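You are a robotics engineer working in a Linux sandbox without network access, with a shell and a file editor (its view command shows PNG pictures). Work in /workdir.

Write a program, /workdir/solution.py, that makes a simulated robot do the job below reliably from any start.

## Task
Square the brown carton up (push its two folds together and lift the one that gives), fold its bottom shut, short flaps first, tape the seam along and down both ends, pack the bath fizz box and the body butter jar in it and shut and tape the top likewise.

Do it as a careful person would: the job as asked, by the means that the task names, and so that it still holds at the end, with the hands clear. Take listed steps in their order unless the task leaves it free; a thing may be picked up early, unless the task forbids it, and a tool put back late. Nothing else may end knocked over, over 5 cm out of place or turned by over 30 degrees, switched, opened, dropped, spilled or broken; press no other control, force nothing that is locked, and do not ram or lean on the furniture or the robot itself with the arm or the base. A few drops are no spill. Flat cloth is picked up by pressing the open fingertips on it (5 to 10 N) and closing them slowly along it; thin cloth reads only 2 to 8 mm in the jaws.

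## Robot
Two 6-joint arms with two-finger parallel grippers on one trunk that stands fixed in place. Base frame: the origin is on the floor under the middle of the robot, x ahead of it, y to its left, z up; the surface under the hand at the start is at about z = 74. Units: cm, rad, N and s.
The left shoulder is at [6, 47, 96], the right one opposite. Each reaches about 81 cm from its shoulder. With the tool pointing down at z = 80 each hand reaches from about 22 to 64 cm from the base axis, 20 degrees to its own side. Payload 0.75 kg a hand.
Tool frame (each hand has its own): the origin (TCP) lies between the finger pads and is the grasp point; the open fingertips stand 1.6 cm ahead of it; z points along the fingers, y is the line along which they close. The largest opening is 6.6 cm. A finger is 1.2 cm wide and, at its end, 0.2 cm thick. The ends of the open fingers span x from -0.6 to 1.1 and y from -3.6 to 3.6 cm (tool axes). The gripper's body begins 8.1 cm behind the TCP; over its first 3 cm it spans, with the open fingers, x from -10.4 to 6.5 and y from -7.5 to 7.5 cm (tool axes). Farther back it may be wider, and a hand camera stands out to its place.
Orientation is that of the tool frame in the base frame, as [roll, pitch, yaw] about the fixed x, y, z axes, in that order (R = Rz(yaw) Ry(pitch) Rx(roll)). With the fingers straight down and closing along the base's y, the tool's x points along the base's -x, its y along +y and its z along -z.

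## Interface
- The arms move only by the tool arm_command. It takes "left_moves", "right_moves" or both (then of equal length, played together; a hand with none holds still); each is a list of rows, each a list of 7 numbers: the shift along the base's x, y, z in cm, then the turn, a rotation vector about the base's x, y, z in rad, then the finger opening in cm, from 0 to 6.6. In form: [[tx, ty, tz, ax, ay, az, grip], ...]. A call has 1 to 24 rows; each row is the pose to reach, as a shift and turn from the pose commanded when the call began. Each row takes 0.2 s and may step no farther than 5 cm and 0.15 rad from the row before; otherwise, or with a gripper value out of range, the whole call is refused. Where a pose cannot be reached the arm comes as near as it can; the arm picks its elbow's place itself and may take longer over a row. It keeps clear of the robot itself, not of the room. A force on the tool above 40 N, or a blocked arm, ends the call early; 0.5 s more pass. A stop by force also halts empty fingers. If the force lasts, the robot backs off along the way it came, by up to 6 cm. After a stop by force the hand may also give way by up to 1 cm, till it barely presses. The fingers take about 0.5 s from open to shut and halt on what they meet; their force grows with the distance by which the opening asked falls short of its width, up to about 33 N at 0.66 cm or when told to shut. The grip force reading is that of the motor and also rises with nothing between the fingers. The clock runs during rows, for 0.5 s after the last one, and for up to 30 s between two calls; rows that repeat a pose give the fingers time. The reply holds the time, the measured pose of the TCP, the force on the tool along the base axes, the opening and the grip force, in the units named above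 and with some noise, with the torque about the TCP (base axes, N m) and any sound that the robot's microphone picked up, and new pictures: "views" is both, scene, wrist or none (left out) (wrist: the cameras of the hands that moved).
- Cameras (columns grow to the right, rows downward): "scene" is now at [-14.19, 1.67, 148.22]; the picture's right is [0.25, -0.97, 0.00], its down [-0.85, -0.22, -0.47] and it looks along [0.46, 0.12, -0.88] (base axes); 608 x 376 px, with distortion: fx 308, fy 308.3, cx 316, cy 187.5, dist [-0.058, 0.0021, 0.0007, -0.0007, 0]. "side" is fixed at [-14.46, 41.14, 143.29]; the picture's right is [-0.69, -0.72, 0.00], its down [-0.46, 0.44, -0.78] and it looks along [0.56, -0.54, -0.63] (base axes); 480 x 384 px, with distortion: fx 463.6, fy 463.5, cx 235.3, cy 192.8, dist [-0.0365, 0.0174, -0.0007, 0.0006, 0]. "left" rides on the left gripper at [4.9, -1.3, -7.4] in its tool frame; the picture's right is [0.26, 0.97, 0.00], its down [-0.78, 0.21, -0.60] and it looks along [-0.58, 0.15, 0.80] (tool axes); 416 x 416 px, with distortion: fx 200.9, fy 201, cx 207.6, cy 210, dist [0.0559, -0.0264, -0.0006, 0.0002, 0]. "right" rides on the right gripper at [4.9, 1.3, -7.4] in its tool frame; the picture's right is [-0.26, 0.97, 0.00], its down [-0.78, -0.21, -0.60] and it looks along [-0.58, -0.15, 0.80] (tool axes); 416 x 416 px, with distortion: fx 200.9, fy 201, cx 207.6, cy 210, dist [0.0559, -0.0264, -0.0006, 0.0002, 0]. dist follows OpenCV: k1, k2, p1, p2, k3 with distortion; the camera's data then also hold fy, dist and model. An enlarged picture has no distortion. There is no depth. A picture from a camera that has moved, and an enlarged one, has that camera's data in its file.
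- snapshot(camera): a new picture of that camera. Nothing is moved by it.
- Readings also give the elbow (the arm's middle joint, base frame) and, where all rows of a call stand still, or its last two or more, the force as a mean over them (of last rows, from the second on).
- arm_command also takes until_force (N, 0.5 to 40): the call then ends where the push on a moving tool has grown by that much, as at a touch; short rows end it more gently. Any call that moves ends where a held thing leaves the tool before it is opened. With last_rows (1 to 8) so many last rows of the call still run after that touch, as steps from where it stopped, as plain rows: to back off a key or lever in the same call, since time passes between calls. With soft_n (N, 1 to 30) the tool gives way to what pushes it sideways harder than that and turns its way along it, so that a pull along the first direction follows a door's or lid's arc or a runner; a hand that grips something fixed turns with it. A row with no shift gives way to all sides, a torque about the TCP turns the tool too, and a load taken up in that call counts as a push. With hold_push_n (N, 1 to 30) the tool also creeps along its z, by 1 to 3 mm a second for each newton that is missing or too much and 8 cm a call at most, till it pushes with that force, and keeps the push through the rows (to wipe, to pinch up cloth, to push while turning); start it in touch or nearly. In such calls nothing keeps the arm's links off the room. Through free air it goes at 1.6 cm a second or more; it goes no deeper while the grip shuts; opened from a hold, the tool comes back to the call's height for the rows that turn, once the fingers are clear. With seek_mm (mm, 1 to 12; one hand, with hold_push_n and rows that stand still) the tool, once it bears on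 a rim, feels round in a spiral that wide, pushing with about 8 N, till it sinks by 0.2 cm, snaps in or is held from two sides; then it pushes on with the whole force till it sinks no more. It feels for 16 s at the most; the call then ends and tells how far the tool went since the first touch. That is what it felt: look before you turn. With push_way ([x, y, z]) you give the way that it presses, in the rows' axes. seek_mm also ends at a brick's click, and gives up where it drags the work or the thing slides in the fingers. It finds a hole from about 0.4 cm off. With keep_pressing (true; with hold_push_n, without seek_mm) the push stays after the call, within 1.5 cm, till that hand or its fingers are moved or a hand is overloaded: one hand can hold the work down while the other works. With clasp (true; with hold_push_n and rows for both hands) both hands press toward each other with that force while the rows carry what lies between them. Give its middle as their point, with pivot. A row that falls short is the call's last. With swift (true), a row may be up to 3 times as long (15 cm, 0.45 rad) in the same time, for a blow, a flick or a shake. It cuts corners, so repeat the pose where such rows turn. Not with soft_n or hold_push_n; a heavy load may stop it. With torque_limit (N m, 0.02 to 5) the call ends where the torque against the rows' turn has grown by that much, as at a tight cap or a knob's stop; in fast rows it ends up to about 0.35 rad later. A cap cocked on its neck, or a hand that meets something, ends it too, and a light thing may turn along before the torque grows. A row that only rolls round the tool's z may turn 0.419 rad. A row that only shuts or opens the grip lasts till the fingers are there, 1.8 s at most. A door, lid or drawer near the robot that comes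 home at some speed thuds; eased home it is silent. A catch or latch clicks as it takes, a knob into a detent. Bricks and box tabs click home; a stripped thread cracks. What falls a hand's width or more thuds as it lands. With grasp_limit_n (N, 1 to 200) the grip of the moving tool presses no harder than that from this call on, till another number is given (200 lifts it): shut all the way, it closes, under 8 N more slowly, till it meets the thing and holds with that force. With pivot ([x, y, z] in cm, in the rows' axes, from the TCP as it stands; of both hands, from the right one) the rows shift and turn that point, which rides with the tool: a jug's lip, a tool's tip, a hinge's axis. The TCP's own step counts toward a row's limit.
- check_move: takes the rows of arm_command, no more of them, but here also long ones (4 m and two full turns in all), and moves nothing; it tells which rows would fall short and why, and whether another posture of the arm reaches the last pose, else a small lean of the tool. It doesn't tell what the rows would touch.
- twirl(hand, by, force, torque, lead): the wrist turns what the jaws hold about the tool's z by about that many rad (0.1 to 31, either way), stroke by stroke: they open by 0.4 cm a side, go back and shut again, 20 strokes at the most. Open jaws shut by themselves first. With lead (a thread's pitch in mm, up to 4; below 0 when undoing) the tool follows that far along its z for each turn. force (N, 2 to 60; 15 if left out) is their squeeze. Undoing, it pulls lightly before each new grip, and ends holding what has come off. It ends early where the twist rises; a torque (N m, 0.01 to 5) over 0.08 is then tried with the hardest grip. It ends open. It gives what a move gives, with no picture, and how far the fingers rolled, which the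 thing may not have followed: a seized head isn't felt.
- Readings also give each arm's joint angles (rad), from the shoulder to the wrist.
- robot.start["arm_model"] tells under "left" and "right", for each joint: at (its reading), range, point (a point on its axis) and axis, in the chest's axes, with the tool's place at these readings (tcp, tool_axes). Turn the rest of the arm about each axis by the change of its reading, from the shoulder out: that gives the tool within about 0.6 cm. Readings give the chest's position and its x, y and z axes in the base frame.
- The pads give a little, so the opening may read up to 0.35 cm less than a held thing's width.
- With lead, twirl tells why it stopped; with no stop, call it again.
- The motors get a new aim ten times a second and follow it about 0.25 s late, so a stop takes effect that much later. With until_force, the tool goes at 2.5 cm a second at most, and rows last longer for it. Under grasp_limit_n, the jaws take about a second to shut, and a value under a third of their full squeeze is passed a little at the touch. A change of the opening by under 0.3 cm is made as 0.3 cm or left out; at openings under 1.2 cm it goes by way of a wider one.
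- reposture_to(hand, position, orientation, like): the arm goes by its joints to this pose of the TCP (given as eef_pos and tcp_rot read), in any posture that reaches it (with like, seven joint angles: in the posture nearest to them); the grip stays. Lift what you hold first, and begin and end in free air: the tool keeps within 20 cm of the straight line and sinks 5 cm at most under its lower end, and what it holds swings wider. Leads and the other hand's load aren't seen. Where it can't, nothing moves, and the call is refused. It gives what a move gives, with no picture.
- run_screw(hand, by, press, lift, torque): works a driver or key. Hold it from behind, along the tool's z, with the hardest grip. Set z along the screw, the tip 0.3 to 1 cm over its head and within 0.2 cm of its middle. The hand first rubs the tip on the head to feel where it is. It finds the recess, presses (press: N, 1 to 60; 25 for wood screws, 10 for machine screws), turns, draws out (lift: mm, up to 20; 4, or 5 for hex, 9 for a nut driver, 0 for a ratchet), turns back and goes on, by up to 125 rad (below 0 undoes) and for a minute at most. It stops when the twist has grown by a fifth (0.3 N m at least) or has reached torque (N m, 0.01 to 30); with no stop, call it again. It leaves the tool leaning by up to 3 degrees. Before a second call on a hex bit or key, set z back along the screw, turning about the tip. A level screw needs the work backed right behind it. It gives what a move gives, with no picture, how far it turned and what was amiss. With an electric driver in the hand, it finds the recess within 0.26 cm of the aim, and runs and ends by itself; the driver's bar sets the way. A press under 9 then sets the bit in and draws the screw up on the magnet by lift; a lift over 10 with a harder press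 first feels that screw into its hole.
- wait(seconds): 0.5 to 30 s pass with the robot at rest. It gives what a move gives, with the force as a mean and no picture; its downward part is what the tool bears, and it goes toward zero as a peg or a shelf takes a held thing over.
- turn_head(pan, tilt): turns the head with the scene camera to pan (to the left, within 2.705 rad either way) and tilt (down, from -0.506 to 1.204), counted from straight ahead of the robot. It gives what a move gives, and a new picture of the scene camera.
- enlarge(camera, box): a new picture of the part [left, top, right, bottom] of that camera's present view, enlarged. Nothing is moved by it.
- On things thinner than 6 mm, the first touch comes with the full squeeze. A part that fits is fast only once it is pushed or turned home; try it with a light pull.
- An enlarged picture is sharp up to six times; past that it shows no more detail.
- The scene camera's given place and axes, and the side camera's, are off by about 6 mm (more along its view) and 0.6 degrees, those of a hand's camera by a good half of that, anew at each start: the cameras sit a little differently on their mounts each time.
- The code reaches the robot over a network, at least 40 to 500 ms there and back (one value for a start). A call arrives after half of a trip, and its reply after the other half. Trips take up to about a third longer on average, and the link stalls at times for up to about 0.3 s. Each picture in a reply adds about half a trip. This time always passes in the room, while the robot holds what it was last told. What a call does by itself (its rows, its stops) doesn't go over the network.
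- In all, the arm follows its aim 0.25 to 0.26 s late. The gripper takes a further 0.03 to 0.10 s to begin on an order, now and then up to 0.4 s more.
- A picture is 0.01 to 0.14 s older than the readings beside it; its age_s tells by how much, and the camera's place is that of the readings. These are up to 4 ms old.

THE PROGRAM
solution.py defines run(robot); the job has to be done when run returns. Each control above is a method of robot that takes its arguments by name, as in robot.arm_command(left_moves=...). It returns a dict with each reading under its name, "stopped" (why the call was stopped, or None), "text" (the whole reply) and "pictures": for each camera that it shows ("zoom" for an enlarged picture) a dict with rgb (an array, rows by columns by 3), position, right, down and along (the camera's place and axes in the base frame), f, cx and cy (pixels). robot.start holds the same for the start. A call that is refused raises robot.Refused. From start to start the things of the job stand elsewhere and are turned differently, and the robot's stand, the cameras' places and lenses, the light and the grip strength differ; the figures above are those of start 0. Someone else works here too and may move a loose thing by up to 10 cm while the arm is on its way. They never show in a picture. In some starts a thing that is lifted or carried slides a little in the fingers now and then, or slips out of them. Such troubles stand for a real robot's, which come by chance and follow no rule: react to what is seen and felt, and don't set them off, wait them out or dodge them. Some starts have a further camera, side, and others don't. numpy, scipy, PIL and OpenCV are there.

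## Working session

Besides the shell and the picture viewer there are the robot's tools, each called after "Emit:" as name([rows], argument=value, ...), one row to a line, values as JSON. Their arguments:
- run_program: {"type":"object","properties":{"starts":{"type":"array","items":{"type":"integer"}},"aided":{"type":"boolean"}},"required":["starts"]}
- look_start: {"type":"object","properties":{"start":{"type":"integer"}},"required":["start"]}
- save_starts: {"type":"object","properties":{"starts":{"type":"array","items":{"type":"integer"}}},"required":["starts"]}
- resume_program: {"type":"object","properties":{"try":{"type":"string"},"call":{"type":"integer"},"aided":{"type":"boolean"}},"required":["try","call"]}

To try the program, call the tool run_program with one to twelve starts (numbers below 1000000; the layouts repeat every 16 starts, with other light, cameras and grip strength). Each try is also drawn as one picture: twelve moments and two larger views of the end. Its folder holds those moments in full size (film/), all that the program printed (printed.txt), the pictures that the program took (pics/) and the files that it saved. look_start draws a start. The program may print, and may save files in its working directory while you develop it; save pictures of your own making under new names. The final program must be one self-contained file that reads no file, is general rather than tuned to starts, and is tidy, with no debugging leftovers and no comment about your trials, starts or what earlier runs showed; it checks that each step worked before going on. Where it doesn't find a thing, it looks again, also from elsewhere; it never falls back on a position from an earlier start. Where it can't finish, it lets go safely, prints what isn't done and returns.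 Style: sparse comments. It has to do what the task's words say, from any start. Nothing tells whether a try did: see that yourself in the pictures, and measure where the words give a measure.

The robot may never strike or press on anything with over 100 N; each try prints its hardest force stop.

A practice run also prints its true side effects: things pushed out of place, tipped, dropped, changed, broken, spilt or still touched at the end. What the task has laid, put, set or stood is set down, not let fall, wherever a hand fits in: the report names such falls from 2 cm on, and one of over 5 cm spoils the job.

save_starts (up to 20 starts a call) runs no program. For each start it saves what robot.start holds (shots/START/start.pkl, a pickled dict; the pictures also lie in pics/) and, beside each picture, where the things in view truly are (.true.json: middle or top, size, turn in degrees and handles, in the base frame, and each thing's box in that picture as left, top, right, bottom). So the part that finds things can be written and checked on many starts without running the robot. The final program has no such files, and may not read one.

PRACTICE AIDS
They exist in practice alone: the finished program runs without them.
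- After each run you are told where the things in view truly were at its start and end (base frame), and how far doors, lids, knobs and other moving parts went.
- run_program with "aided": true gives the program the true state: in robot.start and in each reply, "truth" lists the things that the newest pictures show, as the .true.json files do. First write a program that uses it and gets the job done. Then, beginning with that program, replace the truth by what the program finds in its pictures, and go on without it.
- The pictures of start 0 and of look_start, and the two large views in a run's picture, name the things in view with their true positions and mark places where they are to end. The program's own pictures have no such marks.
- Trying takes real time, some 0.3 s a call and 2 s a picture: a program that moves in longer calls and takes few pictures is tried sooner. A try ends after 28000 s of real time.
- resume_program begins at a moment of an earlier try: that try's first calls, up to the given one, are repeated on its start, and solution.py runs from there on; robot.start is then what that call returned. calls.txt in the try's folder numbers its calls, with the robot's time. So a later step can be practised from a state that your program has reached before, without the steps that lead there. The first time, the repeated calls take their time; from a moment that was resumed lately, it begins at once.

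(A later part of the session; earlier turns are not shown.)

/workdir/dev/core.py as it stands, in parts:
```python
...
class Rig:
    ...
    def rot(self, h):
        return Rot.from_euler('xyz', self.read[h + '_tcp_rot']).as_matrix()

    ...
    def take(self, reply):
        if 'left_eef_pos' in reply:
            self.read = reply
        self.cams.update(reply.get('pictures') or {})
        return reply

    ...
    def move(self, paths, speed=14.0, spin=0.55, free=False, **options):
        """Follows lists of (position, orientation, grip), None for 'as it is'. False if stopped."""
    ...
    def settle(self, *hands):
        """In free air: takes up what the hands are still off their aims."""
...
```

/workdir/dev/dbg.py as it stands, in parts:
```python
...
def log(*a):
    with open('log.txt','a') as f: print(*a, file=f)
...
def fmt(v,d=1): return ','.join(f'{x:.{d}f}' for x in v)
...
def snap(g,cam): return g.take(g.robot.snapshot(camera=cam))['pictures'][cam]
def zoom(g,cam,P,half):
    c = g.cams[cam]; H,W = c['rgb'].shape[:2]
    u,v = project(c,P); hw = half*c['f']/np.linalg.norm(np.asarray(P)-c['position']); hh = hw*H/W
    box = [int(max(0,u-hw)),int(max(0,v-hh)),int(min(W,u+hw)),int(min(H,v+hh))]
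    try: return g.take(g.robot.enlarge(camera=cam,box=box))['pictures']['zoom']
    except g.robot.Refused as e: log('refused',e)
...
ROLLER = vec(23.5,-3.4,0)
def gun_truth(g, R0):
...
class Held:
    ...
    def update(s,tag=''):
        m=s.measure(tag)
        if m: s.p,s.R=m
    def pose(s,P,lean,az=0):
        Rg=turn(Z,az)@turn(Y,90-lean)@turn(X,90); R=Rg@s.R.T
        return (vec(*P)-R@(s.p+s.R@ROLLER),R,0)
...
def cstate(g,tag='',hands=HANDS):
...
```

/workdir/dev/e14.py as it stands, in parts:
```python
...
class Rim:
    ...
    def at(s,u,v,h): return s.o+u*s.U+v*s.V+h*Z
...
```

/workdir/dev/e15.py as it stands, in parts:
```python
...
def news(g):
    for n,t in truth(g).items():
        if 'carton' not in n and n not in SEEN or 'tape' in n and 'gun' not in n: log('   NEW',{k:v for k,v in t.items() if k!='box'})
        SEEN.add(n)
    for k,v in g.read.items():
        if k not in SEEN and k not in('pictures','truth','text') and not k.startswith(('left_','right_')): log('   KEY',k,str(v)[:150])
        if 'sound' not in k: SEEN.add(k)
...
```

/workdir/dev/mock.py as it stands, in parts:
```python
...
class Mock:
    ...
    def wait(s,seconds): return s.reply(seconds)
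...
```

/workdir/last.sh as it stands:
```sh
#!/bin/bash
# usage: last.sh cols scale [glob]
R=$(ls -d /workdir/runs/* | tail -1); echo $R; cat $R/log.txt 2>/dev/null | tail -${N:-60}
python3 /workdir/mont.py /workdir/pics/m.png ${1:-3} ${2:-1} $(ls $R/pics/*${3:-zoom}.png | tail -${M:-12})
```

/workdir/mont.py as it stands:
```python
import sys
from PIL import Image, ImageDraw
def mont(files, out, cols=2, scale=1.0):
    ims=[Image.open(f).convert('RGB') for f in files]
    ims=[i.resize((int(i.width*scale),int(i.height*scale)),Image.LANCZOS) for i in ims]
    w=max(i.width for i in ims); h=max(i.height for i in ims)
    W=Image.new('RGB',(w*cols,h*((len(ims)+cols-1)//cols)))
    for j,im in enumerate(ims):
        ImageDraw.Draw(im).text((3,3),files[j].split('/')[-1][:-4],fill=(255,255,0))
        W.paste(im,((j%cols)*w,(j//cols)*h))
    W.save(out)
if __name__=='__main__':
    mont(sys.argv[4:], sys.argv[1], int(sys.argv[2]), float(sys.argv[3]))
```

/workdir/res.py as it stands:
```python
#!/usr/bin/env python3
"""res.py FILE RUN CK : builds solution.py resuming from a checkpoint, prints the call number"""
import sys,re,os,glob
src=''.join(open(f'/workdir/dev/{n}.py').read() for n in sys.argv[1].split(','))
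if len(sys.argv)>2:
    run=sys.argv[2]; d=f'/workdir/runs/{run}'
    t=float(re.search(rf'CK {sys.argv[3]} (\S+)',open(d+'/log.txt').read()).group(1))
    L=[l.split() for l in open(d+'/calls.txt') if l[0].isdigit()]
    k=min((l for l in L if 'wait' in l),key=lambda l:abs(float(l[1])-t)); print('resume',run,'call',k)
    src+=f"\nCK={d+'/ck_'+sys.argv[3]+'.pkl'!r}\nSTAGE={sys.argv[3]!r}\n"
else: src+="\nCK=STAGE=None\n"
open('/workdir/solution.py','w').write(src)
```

View /workdir/pics/m2.png

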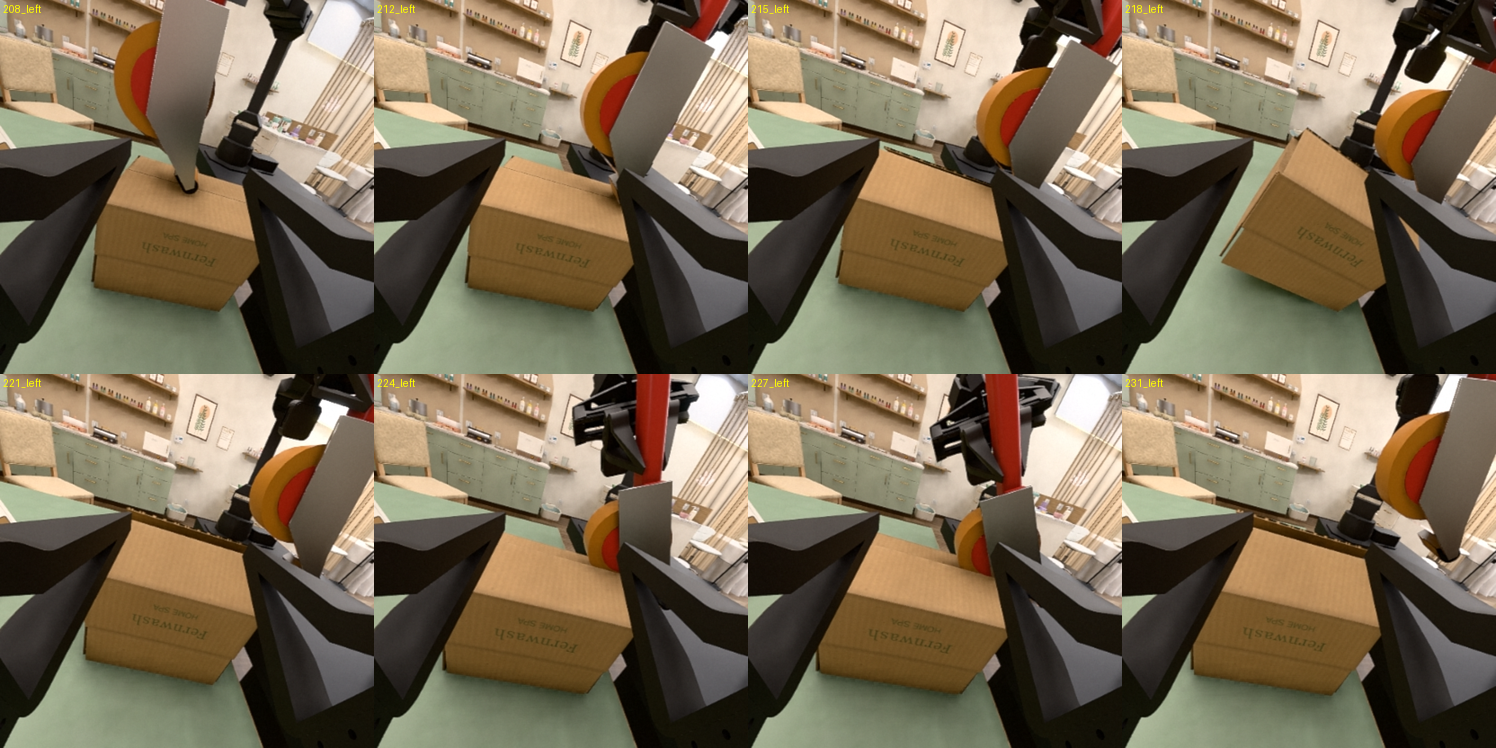

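```bash
cd /workdir && ls -t pics | head -50; ls runs; ls dev; grep -l -i "gun" runs/*/solution.py | head -30
```

```text
m2.png
m.png
lay.png
all1.png
all0.png
002_start0
003_start0
004_start3
005_start3
006_start3
007_start12
007_start3
008_start12
009_start12
010_start12
010_start28
011_start12
012_start12
013_start12
014_start12
015_start12
015_start28
015_start44
016_start12
016_start28
017_start28
018_start28
019_start12
019_start44
019_start60
020_start44
021_start44
022_start44
023_start44
024_start44
025_start44
026_start44
027_start44
028_start44
029_start44
030_start44
031_start44
032_start44
033_start44
an.py
core.py
core_old.py
dbg.py
e1.py
e10.py
e11.py
e12.py
e13.py
e14.py
e15.py
e2.py
e3.py
e4.py
e5.py
e6.py
e7.py
e8.py
e9.py
kin.py
lay.py
lib0.py
mock.py
qmap.py
reach.py
reach2.py
runs/003_start0/solution.py
runs/011_start12/solution.py
runs/012_start12/solution.py
runs/013_start12/solution.py
runs/014_start12/solution.py
runs/015_start12/solution.py
runs/015_start28/solution.py
runs/015_start44/solution.py
runs/016_start12/solution.py
runs/016_start28/solution.py
runs/017_start28/solution.py
runs/018_start28/solution.py
runs/019_start12/solution.py
runs/019_start44/solution.py
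runs/019_start60/solution.py
runs/020_start44/solution.py
runs/021_start44/solution.py
runs/022_start44/solution.py
runs/023_start44/solution.py
runs/024_start44/solution.py
runs/025_start44/solution.py
runs/026_start44/solution.py
runs/027_start44/solution.py
runs/028_start44/solution.py
runs/029_start44/solution.py
runs/030_start44/solution.py
runs/031_start44/solution.py
runs/032_start44/solution.py
runs/033_start44/solution.py
```

```bash
cd /workdir && cat dev/e6.py dev/e7.py | cut -c1-220; for r in 002_start0 003_start0 011_start12 012_start12 013_start12 014_start12; do echo $r $(ls runs/$r/pics | grep png | tr '\n' ' '); done
```

```text
def run(robot):
    g = Rig(robot); s = which()
    for h in HANDS: g.repose(h)
    H,p0,R0 = pick_gun(g)
    head(g,-0.2,0.75)
    y0=-19; az=25; d=heading(az); P=lambda s,z: vec(38,y0,z)+s*d
    g.move({'right':[H.pose((50,-28,92),55,az),H.pose(P(7,81),45,az)]}); g.settle('right')
    snap(g,'scene'); H.update('up'); g.move({'right':[H.pose(P(7,81),45,az)]}); zoom(g,'scene',P(0,88),25); H.update('up2'); state(g,'upright',['right'],True)
    L = turn(X,-25)@frame(-Z,y=-X)
    g.move({'left':[tp((29,4,84),L,4),tp((29,4,76),L,4)]}); g.move({'left':[tp((29,4,74.3),L,4)]},speed=3); state(g,'hold',['left'])
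    def st(tag): state(g,tag,['right'],True); log('   ',g.read['right_ft_torque'],[v for k,v in g.read.items() if 'sound' in k or 'hear' in k]); H.measure()
    for z in (77,76.3,75.7,75.0):
        g.move({'right':[H.pose(P(7,z),45,az)]},speed=4); st(f'down {z}')
    zoom(g,'side',P(6,77),6)
    for x in (4,-1,-5):
        g.move({'right':[H.pose(P(x,75),45,az)]},speed=4); zoom(g,'side',P(1,77),10); st(f'pull {x}')
    zoom(g,'scene',P(0,77),14)
    g.move({'right':[H.pose(P(-7,79),45,az)]},speed=4); zoom(g,'side',P(-2,77),10); st('raise')
    g.move({'right':[H.pose(P(-7.5,75.5),45,az)]},speed=4); zoom(g,'side',P(-2,77),10); st('lower')
    for lean in (10,-15,-30,-40):
        g.move({'right':[H.pose(P(-7.5,75.5),lean,az)]},speed=8); zoom(g,'scene',P(-4,77),8); st(f'lean {lean}')
    g.move({'right':[H.pose(P(-11,77),-40,az)]},speed=4); zoom(g,'scene',P(-4,77),10); st('pull')
    g.move({'right':[H.pose(P(-11,86),0,az)]},speed=6); zoom(g,'side',P(-2,79),14); zoom(g,'scene',P(-2,77),20); st('lift'); tl(g,'tape')
def run(robot):
    g = Rig(robot); s = which()
    for h in HANDS: g.repose(h)
    g.go('right',vec(30,-28,106)); head(g,-0.55,0.85)
    def gun():
        t = truth(g).get('red tape gun') 
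        if not t: snap(g,'right'); t=truth(g)['red tape gun']
        return t
    for gx,gy,z,tilt,slide,op in ((5.8,0,76.6,0,0,4),(5.8,0,74.8,0,0,3.6),(2.8,0,74.0,0,2.0,3.6),(6.3,0,74.9,30,0,3.6),(12.9,2.6,79.3,0,0,6),(5.0,0,74.8,-25,0,3.6)):
        t = gun(); G = turn(Z,t['yaw']); o = vec(*t['handles'][0][:2],0)
        R = G@turn(Y,-tilt)@DOWN; p = o+G@vec(gx,gy,z)
        g.move({'right':[tp(p+9*Z,R,op),tp(p+5.5*Z,R,op)]}); g.settle('right')
        g.move({'right':[tp(p,R,op)]},speed=6)
        if slide: g.go('right',grip=2.8); g.shift('right',G@X*slide,speed=2)
        g.go('right',grip=0); g.take(robot.wait(seconds=0.5)); state(g,f'shut {gx} {z} {tilt}',['right'],True); t=gun(); log('  ',t['handles'],t['yaw'],t['tilt'])
        g.shift('right',3*Z,speed=4); t=gun(); log('   3cm',t['tilt'])
        g.shift('right',6*Z,speed=8); t=gun(); log('   9cm',t['tilt'],g.opening('right'),g.read['right_gripper_force'])
        g.take(robot.wait(seconds=3)); zoom(g,'scene',p+9*Z,12); t=gun(); log('   wait',t['tilt'],t['yaw'])
        g.shift('right',-9*Z,speed=5); g.go('right',grip=op); g.shift('right',9*Z); snap(g,'right')
002_start0 000_left.png 000_right.png 000_scene.png 000_side.png 001_left.png 001_right.png 001_scene.png 002_left.png 002_right.png 002_scene.png 003_scene.png 004_zoom.png 005_zoom.png 006_zoom.png 007_zoom.png 008_zoom.png 009_zoom.png 010_zoom.png 011_zoom.png 012_zoom.png
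003_start0 000_left.png 000_right.png 000_scene.png 000_side.png 001_scene.png 003_zoom.png 004_zoom.png 007_zoom.png 009_zoom.png 012_zoom.png 017_right.png 018_zoom.png 022_right.png 023_zoom.png 028_right.png 029_zoom.png 035_right.png 036_zoom.png 041_right.png 042_zoom.png
011_start12 000_left.png 000_right.png 000_scene.png 000_side.png 003_scene.png
012_start12 000_left.png 000_right.png 000_scene.png 000_side.png 004_scene.png 007_right.png 014_right.png 015_zoom.png 016_scene.png 020_right.png 021_zoom.png 022_zoom.png 033_zoom.png 034_zoom.png 037_zoom.png 039_zoom.png 042_zoom.png 043_zoom.png 048_zoom.png 050_zoom.png 052_zoom.png 055_zoom.png 056_zoom.png
013_start12 000_left.png 000_right.png 000_scene.png 000_side.png 004_scene.png 015_zoom.png 020_right.png 032_zoom.png 037_right.png 051_zoom.png 056_right.png
014_start12 000_left.png 000_right.png 000_scene.png 000_side.png 004_scene.png 013_scene.png 017_scene.png 019_zoom.png 028_zoom.png 030_zoom.png 033_zoom.png 035_zoom.png 036_zoom.png 038_zoom.png 041_zoom.png 043_zoom.png 046_zoom.png 048_zoom.png 050_zoom.png 053_zoom.png 055_zoom.png 056_zoom.png
```

```bash
cd /workdir && python3 mont.py pics/m.png 3 1 runs/002_start0/pics/0{04,05,06,07,08,09}_zoom.png; python3 mont.py pics/m2.png 3 1 runs/014_start12/pics/0{19,28,30,35,46,55}_zoom.png; cat runs/014_start12/log.txt | cut -c1-200 | sed -n 1,30p
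```

```text
   gun up roller=44.5,-16.0,80.8 axis=0.38,-0.92,-0.04 dR=3.1,-0.3,-1.7 droller=-0.2,-0.2,-0.0
   gun up2 roller=44.5,-15.8,81.0 axis=0.43,-0.90,0.00 dR=-0.2,0.0,0.2 droller=-0.0,0.1,-0.0
upright t=26 C=34.7,-2.0,74.2 y-87 t0 lw=2 | r 33.2,-18.8,96.7 e=0.1,0.2,-0.0 F=0,-0,-12 re=0.1,-0.0,0.3 o=2.16 
hold t=33 C=34.9,-2.3,74.2 y-87 t0 lw=2 | l 29.0,3.6,75.0 e=0.0,-0.4,0.7 F=-6,12,15 
down 77 t=35 C=34.9,-2.3,74.2 y-87 t0 lw=2 | r 33.0,-18.8,92.7 e=-0.0,0.2,-0.1 F=2,0,2 re=-0.1,-0.1,0.3 o=2.16 
    [0.06, 0.37, 0.24] []
   gun  roller=44.4,-15.9,76.8 axis=0.42,-0.91,-0.00 dR=0.3,-0.2,0.1 droller=-0.2,-0.1,-0.0
down 76.3 t=36 C=35.0,-2.4,74.2 y-87 t0 lw=2 | r 33.1,-18.8,92.2 e=0.1,0.2,0.1 F=2,1,4 re=0.1,-0.7,0.4 o=2.16 
    [0.27, 0.14, 0.28] []
   gun  roller=44.7,-15.8,76.5 axis=0.43,-0.90,0.02 dR=-0.6,-0.5,0.2 droller=-0.2,0.0,-0.1
down 75.7 t=37 C=35.0,-2.4,74.2 y-87 t0 lw=2 | r 33.2,-18.7,91.9 e=0.2,0.3,0.5 F=2,-2,7 re=0.5,-1.9,0.3 o=2.16 
    [0.34, -0.12, 0.24] []
   gun  roller=45.0,-15.9,76.4 axis=0.42,-0.91,0.02 dR=-0.3,-0.7,-0.2 droller=-0.2,-0.2,-0.2
down 75.0 t=38 C=35.0,-2.4,74.2 y-87 t0 btf=1 lw=2 | r 33.3,-18.7,91.5 e=0.3,0.3,0.7 F=2,1,7 re=0.7,-2.8,0.5 o=2.18 
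    [0.23, -0.45, 0.03] []
   gun  roller=45.7,-15.5,76.4 axis=0.43,-0.90,0.02 dR=-0.1,-0.6,0.8 droller=-0.3,0.2,-0.1
pull 4 t=40 C=35.0,-2.4,74.2 y-87 t0 lw=2 | r 30.7,-20.0,91.4 e=0.4,0.2,0.6 F=9,3,-6 re=1.0,-2.3,0.4 o=2.18 
    [0.22, -0.32, -0.03] []
   gun  roller=43.3,-16.6,76.5 axis=0.42,-0.91,-0.00 dR=0.6,-0.5,2.4 droller=-0.3,0.6,-0.0
pull -1 t=42 C=35.0,-2.4,74.2 y-87 t0 lw=2 | r 26.3,-22.2,91.4 e=0.5,0.2,0.6 F=9,4,-5 re=0.8,-2.7,0.3 o=2.18 
    [-0.05, -0.33, -0.32] []
   gun  roller=39.0,-18.9,76.5 axis=0.42,-0.91,0.02 dR=-0.2,-0.7,2.2 droller=-0.3,0.6,-0.1
pull -5 t=44 C=35.0,-2.4,74.2 y-87 t0 lw=2 | r 22.8,-24.0,91.3 e=0.6,0.1,0.6 F=9,4,-5 re=0.9,-3.0,0.6 o=2.18 
    [-0.02, -0.41, -0.22] []
   gun  roller=35.3,-20.5,76.4 axis=0.43,-0.90,0.02 dR=-0.1,-0.6,1.9 droller=-0.3,0.4,0.0
raise t=47 C=35.0,-2.4,74.2 y-87 t0 lw=2 | r 20.5,-24.9,94.8 e=0.1,0.1,0.1 F=1,4,-14 re=-0.2,-0.6,0.1 o=2.18 
    [-0.27, 0.16, -0.36] []
   gun  roller=32.2,-21.6,79.4 axis=0.42,-0.91,-0.00 dR=0.6,0.1,1.4 droller=-0.0,0.4,0.2
lower t=49 C=35.0,-2.4,74.2 y-87 t0 lw=2 | r 20.5,-25.0,91.6 e=0.6,0.2,0.4 F=0,1,7 re=0.5,-2.3,0.0 o=2.18 
    [0.17, -0.18, 0.1] []
```

View /workdir/pics/m.png

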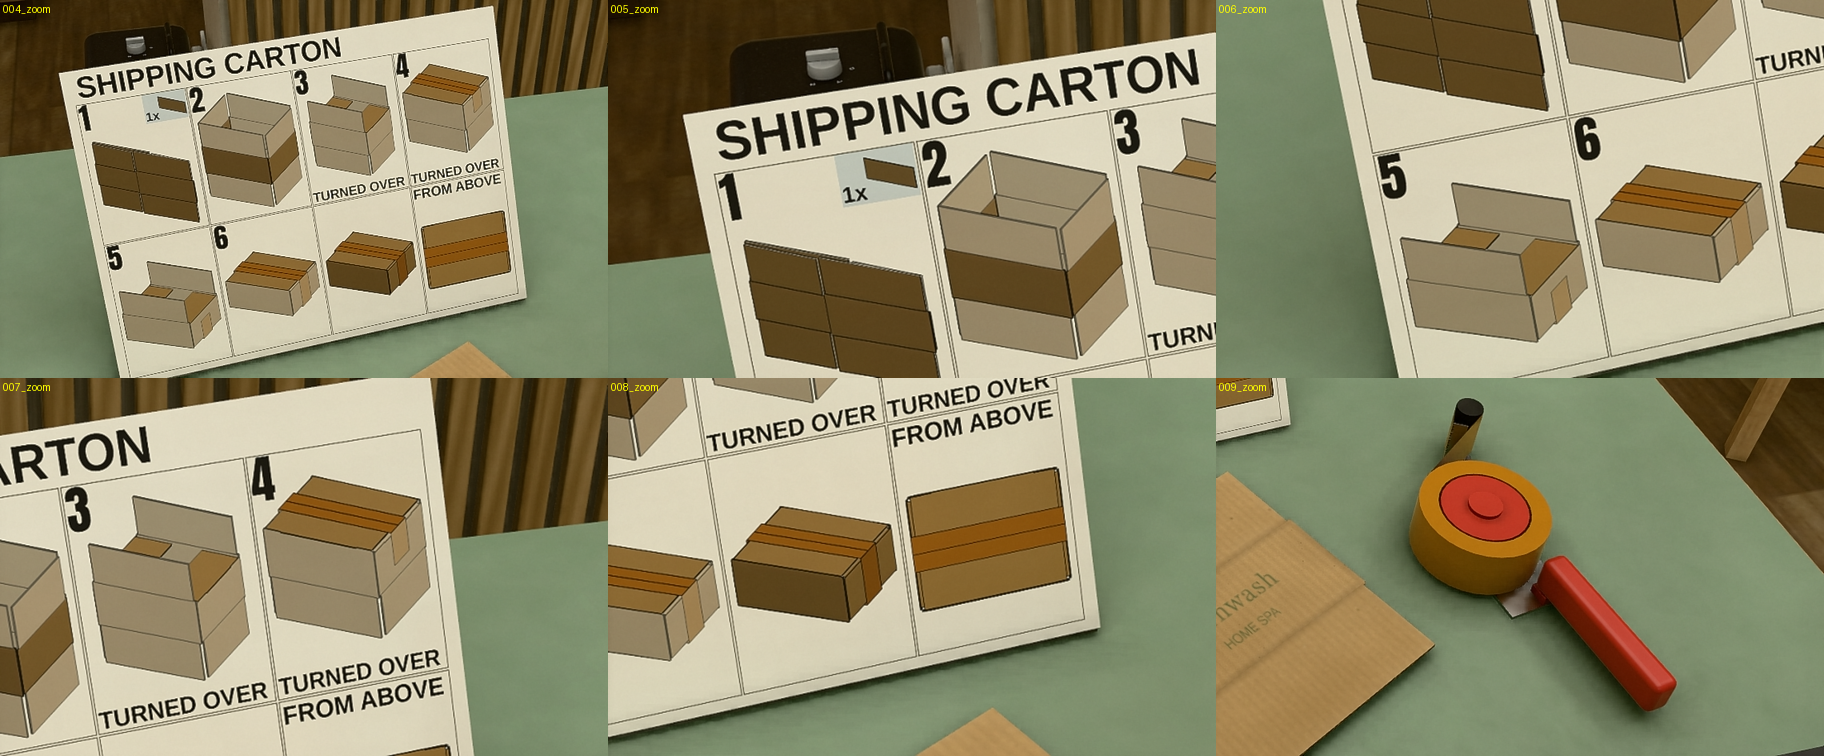

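View /workdir/pics/m2.png

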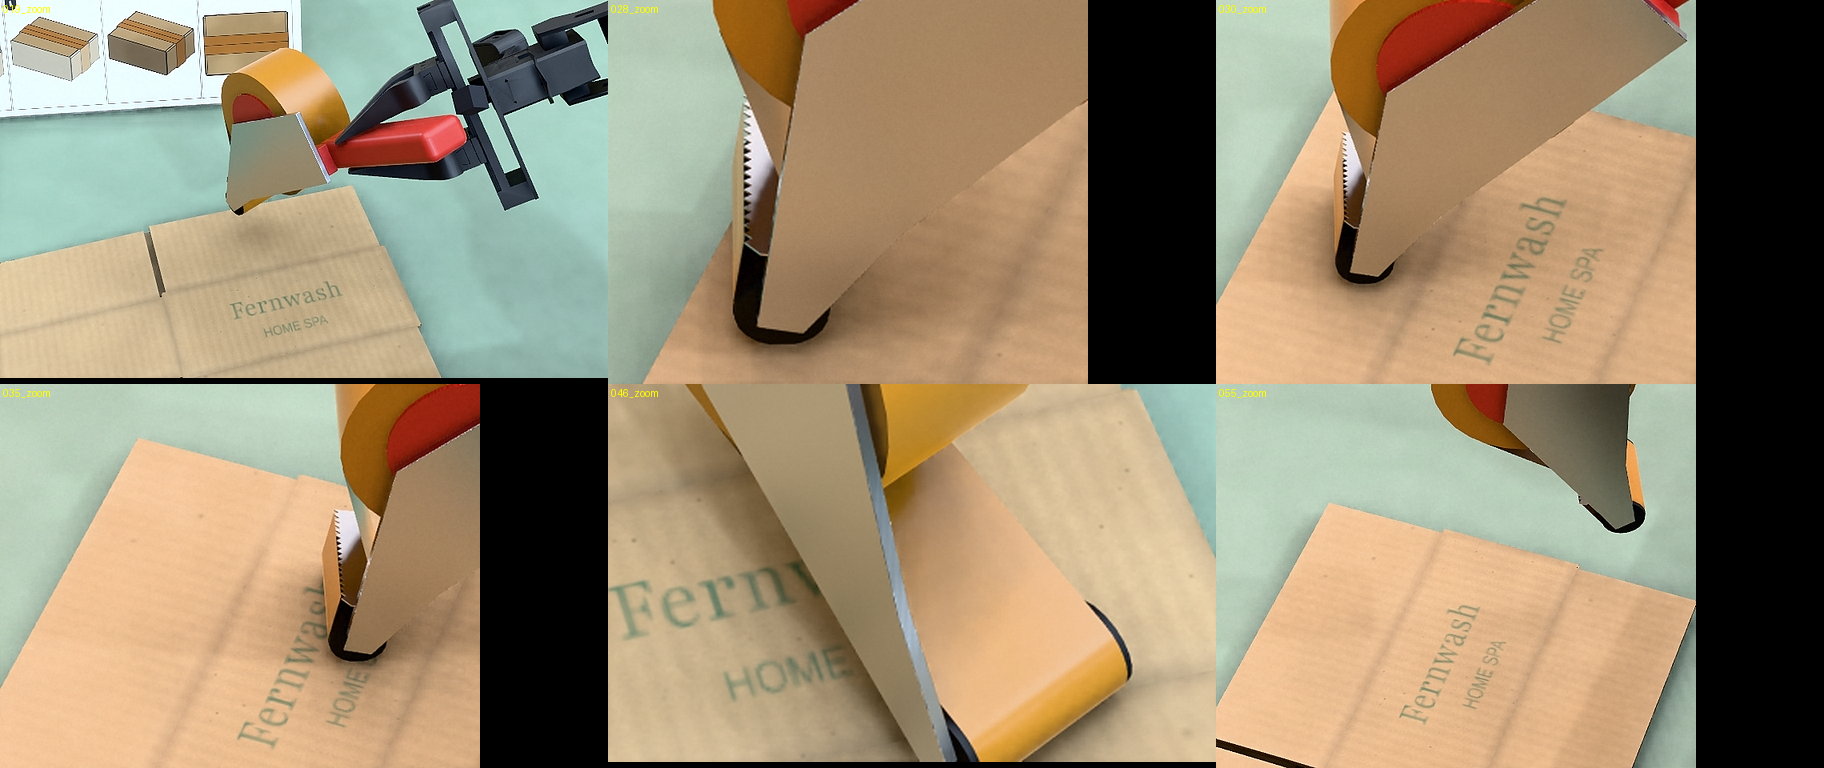

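```bash
cd /workdir && python3 -c "
from PIL import Image
R='runs/033_start44/pics/'
m=Image.new('RGB',(1800,500))
for i,(n,b) in enumerate((('208_left',(90,130,300,305)),('212_left',(90,130,300,305)),('231_left',(256,60,416,193)))):
    m.paste(Image.open(R+n+'.png').crop(b).resize((600,500),Image.LANCZOS),(600*i,0))
m.save('pics/m2.png')"; ls runs/033_start44/pics; python3 mont.py pics/m.png 4 0.8 runs/033_start44/pics/*zoom.png
```

```text
202_scene.json
202_scene.png
207_zoom.json
207_zoom.png
208_left.json
208_left.png
211_zoom.json
211_zoom.png
212_left.json
212_left.png
214_zoom.json
214_zoom.png
215_left.json
215_left.png
217_zoom.json
217_zoom.png
218_left.json
218_left.png
220_zoom.json
220_zoom.png
221_left.json
221_left.png
223_zoom.json
223_zoom.png
224_left.json
224_left.png
226_zoom.json
226_zoom.png
227_left.json
227_left.png
230_zoom.json
230_zoom.png
231_left.json
231_left.png
232_scene.json
232_scene.png
```

View /workdir/pics/m2.png

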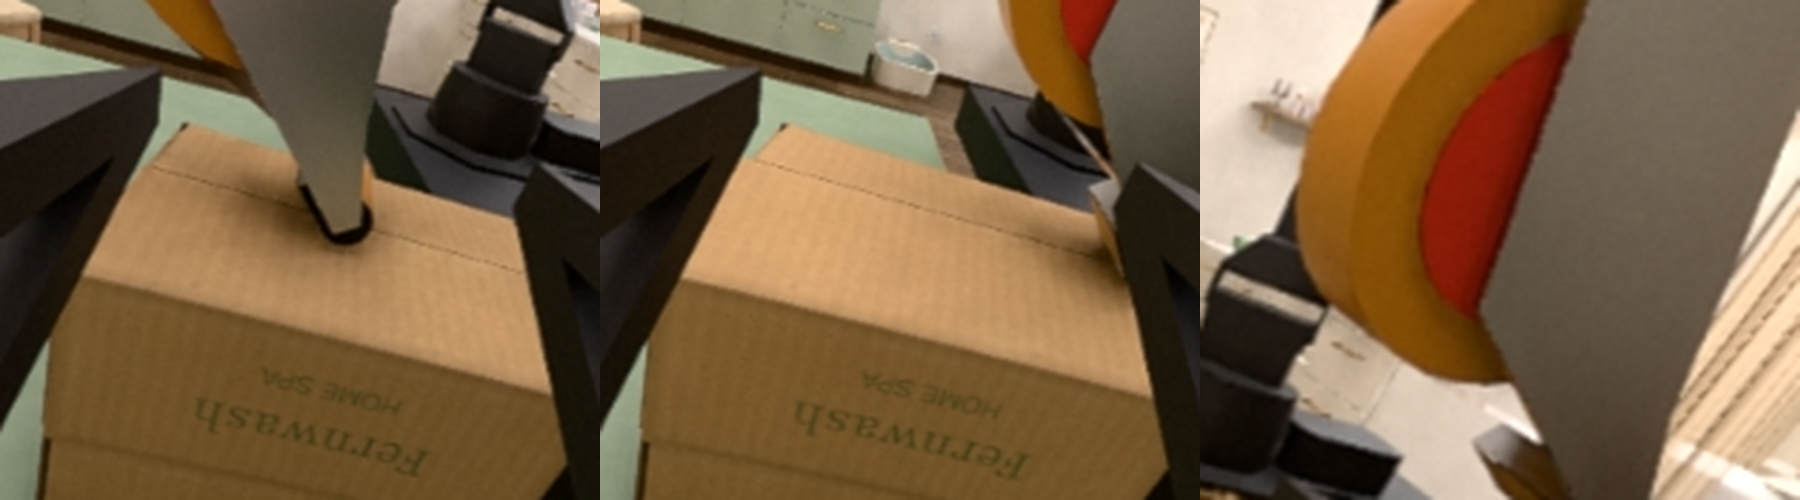

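View /workdir/pics/m.png

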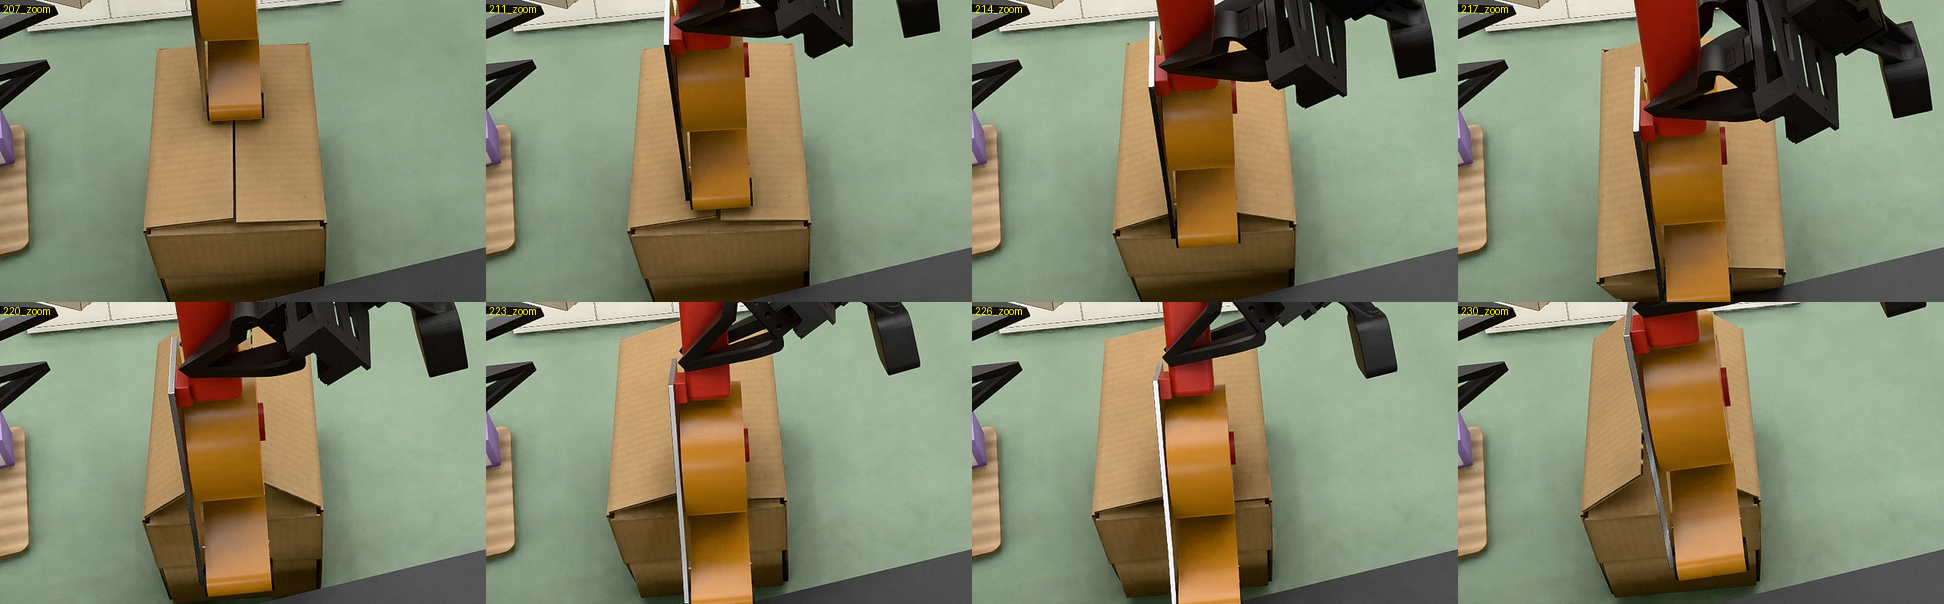

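```bash
cd /workdir && ls runs/019_start44/pics | head -5; cat > dev/e16.py <<'E'
def probe(g):
    snap(g,'scene'); m=Rim(g); H=Held(g); az=np.degrees(np.arctan2(m.U[1],m.U[0]))
    H.p,H.R=g.arm['right'].gun[:2]; cam='side' if 'side' in g.cams else 'scene'
    def P(u,h,lean,v=0): return H.pose(m.at(u,v,h),lean,az)
    def step(tag,*ps,speed=4,pic=False):
        ok=g.move({'right':[P(*p) for p in ps]},speed=speed); cstate(g,tag,('right',)); news(g)
        t=gun_truth(g,g.rot('right')@H.R)
        if t: r=t[0]+t[1]@ROLLER-m.o; log(f'      roller u,v,h={r@m.U:.1f},{r@m.V:.1f},{r[2]:.1f} lean={np.degrees(np.arctan2(t[1][:,0]@m.U,-t[1][2,0])):.0f} axis={fmt(t[1][:,2],2)} T={g.read["right_ft_torque"]}')
        if pic: zoom(g,cam,m.at(9,0,1),10); snap(g,'scene')
    g.move({'right':[P(9,6,-10,-16)]},free=True); snap(g,'scene'); H.update('upright')
    g.move({'right':[P(14.5,0,-12,-12),P(14.5,-4.5,-10)]},speed=10); g.settle('right'); H.update('far')
    for u in (11.5,10.5,9.5): step('press',(u,-4.5,-10),speed=2)
    g.take(g.robot.wait(seconds=2))
    step('up',(9.5,-2,-10),speed=3); step('up',(10.5,0.5,-10),speed=3)
    step('corner',(10.7,1.0,-10),(10,1.0,-8),speed=2)
    step('top',(5,0.6,-5),pic=True); step('lift',(4,5,-5),pic=True)
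    step('lip',(7,4,-50),(7,2,-50),speed=6); step('lip',(7,0.8,-52),speed=2); step('lip',(7,0.5,-58),speed=2,pic=True)
    step('draw',(6,1.0,-45),(3,1.0,-30),speed=3,pic=True); step('lift',(2,5,-20),pic=True)
STAGES=[('holding',holding),('probe',probe)]
E
./res.py core,dbg,e11,e14,e15,e16 032_start44 holding && python3 dev/mock.py 12 2>&1 | tail -4
```

```text
000_left.json
000_left.png
000_right.json
000_right.png
000_scene.json
resume 032_start44 call ['147', '240.2', 's', 'wait']
              ~~~~~~^^^^^^^^^^^^^^^^^^^^^^^^^^
  File "/workdir/solution.py", line 187, in joints
    raise Trouble(f'the {h} hand cannot reach {np.round(aim[h][0])}')
<run_path>.Trouble: the right hand cannot reach [ 56. -11. 104.]
```

```bash
cd /workdir && ls runs/019_start44/pics | grep 000; sed -i "s/step('lip',(7,4,-50),(7,2,-50),speed=6); step('lip',(7,0.8,-52),speed=2); step('lip',(7,0.5,-58),speed=2,pic=True)/step('lip',(4.2,4,-45),(4.2,2.5,-48),speed=6); step('lip',(4.2,0.8,-50),speed=2); step('lip',(4.2,0.5,-54),speed=2,pic=True)/; s/step('draw',(6,1.0,-45),(3,1.0,-30)/step('draw',(3.5,1.0,-40),(1.5,1.0,-30)/" dev/e16.py; ./res.py core,dbg,e11,e14,e15,e16 032_start44 holding && python3 dev/mock.py 12 2>&1 | tail -4
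```

```text
000_left.json
000_left.png
000_right.json
000_right.png
000_scene.json
000_scene.png
000_side.json
000_side.png
resume 032_start44 call ['147', '240.2', 's', 'wait']
calls 31 clock 43
left qmin [ 1.33  0.62  1.19 -0.34  1.19 -1.91] qmax [ 1.33  0.62  1.19 -0.34  1.19 -1.91]
right qmin [ 0.08 -0.05  0.73  0.06  0.94  0.  ] qmax [0.63 0.93 1.9  1.22 1.56 2.51]
```

Emit:
resume_program(try="032_start44", call=147, aided=true)

```text
start 44: the program crashed; ended at 273 s after 20 calls; force stops 0; side effects: order carton front bottom is still touched; order gun is still touched; picture: runs/034_start44/film.png
truly, at the start (base frame, cm): brown carton middle [34.7, -1.9, 74.2], turned -87.0 degrees; bath fizz box middle [46.5, 24.7, 77.4], turned -86.0 degrees; brown carton inside top [31.0, -2.1, 81.8], turned -87.0 degrees; body butter jar middle [37.4, 24.5, 77.6], turned -89.0 degrees; brown carton left wall middle [34.6, 1.1, 74.8], turned to 2.0 degrees (shut 90.0, open 0.0); order board middle [41.7, 24.6, 74.4], turned -89.0 degrees; brown carton left top flap middle [42.3, 1.5, 74.8], turned to 0.0 degrees (shut 90.0, open 0.0); brown carton left bottom flap middle [26.9, 0.6, 74.8], turned to 0.0 degrees (shut 90.0, open 0.0); brown carton front top flap middle [42.9, -1.5, 74.2], turned to 0.0 degrees (shut 90.0, open 0.0); brown carton front bottom flap middle [26.6, -2.4, 74.2], turned to 0.0 degrees (shut 90.0, open 0.0); brown carton back wall middle [35.6, -16.9, 75.1], turned to 178.0 degrees (shut 90.0, open 0.0); brown carton back top flap middle [43.7, -16.5, 75.1], turned to 0.0 degrees (shut 90.0, open 0.0); brown carton back bottom flap middle [27.4, -17.4, 75.1], turned to 0.0 degrees (shut 90.0, open 0.0); brown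 carton right wall middle [35.7, -19.9, 74.4], turned to 2.0 degrees (shut 90.0, open 0.0); brown carton right top flap middle [43.5, -19.5, 74.4], turned to -0.0 degrees (shut 90.0, open 0.0); brown carton right bottom flap middle [28.0, -20.3, 74.4], turned to -0.0 degrees (shut 90.0, open 0.0)
truly, at the end (base frame, cm): brown carton middle [33.5, 1.3, 85.9], turned 170.0 degrees; bath fizz box middle [46.5, 24.7, 77.4], turned -86.0 degrees; brown carton inside top [32.2, -6.3, 89.6], turned 170.0 degrees; body butter jar middle [37.4, 24.5, 77.6], turned -89.0 degrees; brown carton right bottom flap middle [25.2, -5.1, 89.8], turned to 90.0 degrees (shut 90.0, open 0.0); brown carton right wall middle [21.5, -4.4, 85.9], turned to 88.2 degrees (shut 90.0, open 0.0); brown carton front bottom flap middle [32.9, -2.5, 90.2], turned to 90.3 degrees (shut 90.0, open 0.0); brown carton back bottom flap middle [31.1, -10.0, 90.2], turned to 90.3 degrees (shut 90.0, open 0.0); red tape gun middle [49.7, -9.9, 97.0], turned 170.0 degrees; brown carton back wall middle [30.4, -13.8, 85.9], turned to 91.8 degrees (shut 90.0, open 0.0); brown carton left bottom flap middle [38.8, -7.3, 89.8], turned to 90.0 degrees (shut 90.0, open 0.0); brown carton right top flap middle [21.5, -4.4, 78.1], turned to 0.5 degrees (shut 90.0, open 0.0); brown carton front top flap middle [33.6, 1.4, 77.8], turned to -1.0 degrees (shut 90.0, open 0.0); brown carton back top flap middle [30.5, -13.5, 77.8], turned to 3.7 degrees (shut 90.0, open 0.0); brown carton left wall middle [42.5, -8.1, 85.9], turned to 88.2 degrees (shut 90.0, open 0.0); brown carton left top flap middle [42.5, -8.1, 78.1], turned to 0.0 degrees (shut 90.0, open 0.0)
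truly, parts that move: brown carton left wall turns from 90 (shut) to 0 (open) degrees: 2 at the start, 2 to 89.9 on the way, 88.2 at the end; brown carton left top flap turns from 90 (shut) to 0 (open) degrees: 0 at the start, 0 to 0 on the way, 0 at the end; brown carton left bottom flap turns from 90 (shut) to 0 (open) degrees: 0 at the start, 0 to 90 on the way, 90 at the end; brown carton front top flap turns from 90 (shut) to 0 (open) degrees: 0 at the start, -1.1 to 1.1 on the way, -1 at the end; brown carton front bottom flap turns from 90 (shut) to 0 (open) degrees: 0 at the start, 0 to 90.3 on the way, 90.3 at the end; brown carton back wall turns from 90 (shut) to 0 (open) degrees: 178 at the start, 90.1 to 178 on the way, 91.8 at the end; brown carton back top flap turns from 90 (shut) to 0 (open) degrees: 0 at the start, 0 to 3.9 on the way, 3.7 at the end; brown carton back bottom flap turns from 90 (shut) to 0 (open) degrees: 0 at the start, 0 to 90.3 on the way, 90.3 at the end
Traceback (most recent call last):
  File "solution.py", line 484, in run
    f(g); snap(g,'scene'); cstate(g,name); save_ck(g,name)
    ~^^^
  File "solution.py", line 625, in probe
    step('lip',(4.2,4,-45),(4.2,2.5,-48),speed=6); step('lip',(4.2,0.8,-50),speed=2); step('lip',(4.2,0.5,-54),speed=2,pic=True)
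                                                                                      ~~~~^^^^^^^^^^^^^^^^^^^^^^^^^^^^^^^^^^^^^^
  File "solution.py", line 614, in step
    ok=g.move({'right':[P(*p) for p in ps]},speed=speed); cstate(g,tag,('right',)); news(g)
  File "solution.py", line 224, in move
    rows = self.plan(paths, min(speed, 20), min(spin, 0.65), free)
  File "solution.py", line 213, in plan
    for row in self.stretch(dict(q), last, speed, spin, free):
               ~~~~~~~~~~~~^^^^^^^^^^^^^^^^^^^^^^^^^^^^^^^^^^
  File "solution.py", line 195, in stretch
    row = {h: joints(h, todo[-1], rows[-1][h]) for h in start}
              ~~~~~~^^^^^^^^^^^^^^^^^^^^^^^^^^
  File "solution.py", line 187, in joints
    raise Trouble(f'the {h} hand cannot reach {np.round(aim[h][0])}')
<run_path>.Trouble: the right hand cannot reach [ 54. -10.  99.]
```

```bash
cd /workdir && N=60 ./last.sh 3 1 | grep -v "NEW\|KEY" | cut -c1-230 | sed 's/e1=.*top=[^ ]* //'
```

```text
/workdir/runs/034_start44
rim t=240 c=32.0,-6.2,85.9 th=88 B[90 88 90 90] T[-1 4 0 0] | l 25.9,-4.9,90.8 e=0.3,-0.3,1.5 F=-0,3,16 | r 39.1,-44.6,94.7 e=-0.2,0.4,-0.4 F=-1,0,-13 
   gun upright roller=38.1,-22.4,95.7 axis=-0.19,-0.98,-0.05 dR=-0.0,3.4,0.2 droller=1.1,0.1,0.5
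   gun far roller=46.0,-8.8,85.2 axis=-0.22,-0.98,0.02 dR=2.5,0.2,-1.1 droller=0.2,-0.3,0.1
press t=252 c=32.0,-6.2,85.9 th=88 B[90 88 90 90] T[-1 4 0 0] | r 50.1,-7.9,103.1 e=0.3,-0.2,0.2 F=20,8,-3 
      roller u,v,h=12.1,-0.1,-4.4 lean=-9 axis=-0.18,-0.98,-0.00 T=[0.06, -0.35, -0.18]
press t=253 c=32.0,-6.2,85.9 th=88 B[90 88 90 90] T[-1 4 0 0] | r 49.4,-8.0,103.3 e=0.5,-0.4,0.4 F=24,9,-2 
      roller u,v,h=12.0,-0.5,-4.4 lean=-7 axis=-0.14,-0.99,-0.00 T=[-0.06, -0.41, 0.15]
press t=254 c=32.0,-6.2,85.9 th=88 B[90 88 90 90] T[-1 4 0 0] | r 48.6,-8.0,103.4 e=0.7,-0.6,0.5 F=23,8,-1 
      roller u,v,h=12.2,-0.5,-4.6 lean=-4 axis=-0.12,-0.99,-0.01 T=[-0.26, -0.58, 0.19]
up t=259 c=32.0,-6.2,85.9 th=88 B[90 88 90 90] T[-1 4 0 0] | r 48.4,-8.0,105.7 e=0.6,-0.6,0.3 F=4,-1,-12 
      roller u,v,h=12.3,-0.6,-2.4 lean=-4 axis=-0.14,-0.99,-0.00 T=[0.13, -0.96, -0.3]
up t=260 c=32.0,-6.2,85.9 th=88 B[90 88 90 90] T[-1 4 0 0] | r 49.1,-8.0,107.9 e=0.3,-0.4,0.1 F=-17,-9,-12 
      roller u,v,h=12.1,-0.3,0.1 lean=-6 axis=-0.17,-0.99,-0.00 T=[0.18, -0.53, -0.22]
corner t=262 c=32.0,-6.2,85.9 th=88 B[90 88 90 90] T[-1 4 0 0] | r 47.9,-7.8,109.0 e=0.2,-0.4,0.4 F=22,9,2 
      roller u,v,h=11.6,-0.4,1.0 lean=-4 axis=-0.12,-0.99,-0.01 T=[-0.03, -0.03, 0.21]
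top t=265 c=32.0,-6.2,85.9 th=88 B[90 90 90 90] T[-1 4 0 0] | r 41.5,-6.5,110.0 e=-0.4,-0.1,1.5 F=12,7,5 
      roller u,v,h=4.7,-0.3,1.7 lean=-5 axis=-0.17,-0.99,0.00 T=[-0.1, 0.16, 0.09]
lift t=267 c=32.0,-6.2,85.9 th=88 B[90 90 90 90] T[-1 4 0 0] | r 40.6,-6.3,113.4 e=-0.2,-0.1,0.5 F=1,0,-12 
      roller u,v,h=3.5,-0.7,5.2 lean=-5 axis=-0.16,-0.99,0.02 T=[0.19, -0.1, -0.16]
lip t=271 c=32.0,-6.2,85.9 th=88 B[90 90 90 90] T[-1 4 0 0] | r 51.8,-8.4,102.4 e=-0.2,-0.3,0.2 F=1,0,-1 
      roller u,v,h=3.8,-1.1,2.6 lean=-47 axis=-0.12,-0.99,-0.02 T=[-0.23, -0.2, 0.09]
lip t=273 c=32.0,-6.2,85.9 th=88 B[90 90 90 90] T[-1 4 0 0] | r 52.5,-8.7,101.0 e=0.2,-0.6,1.0 F=-9,-6,4 
      roller u,v,h=3.9,-0.7,2.2 lean=-51 axis=-0.15,-0.99,-0.04 T=[0.04, 0.38, 0.24]
```

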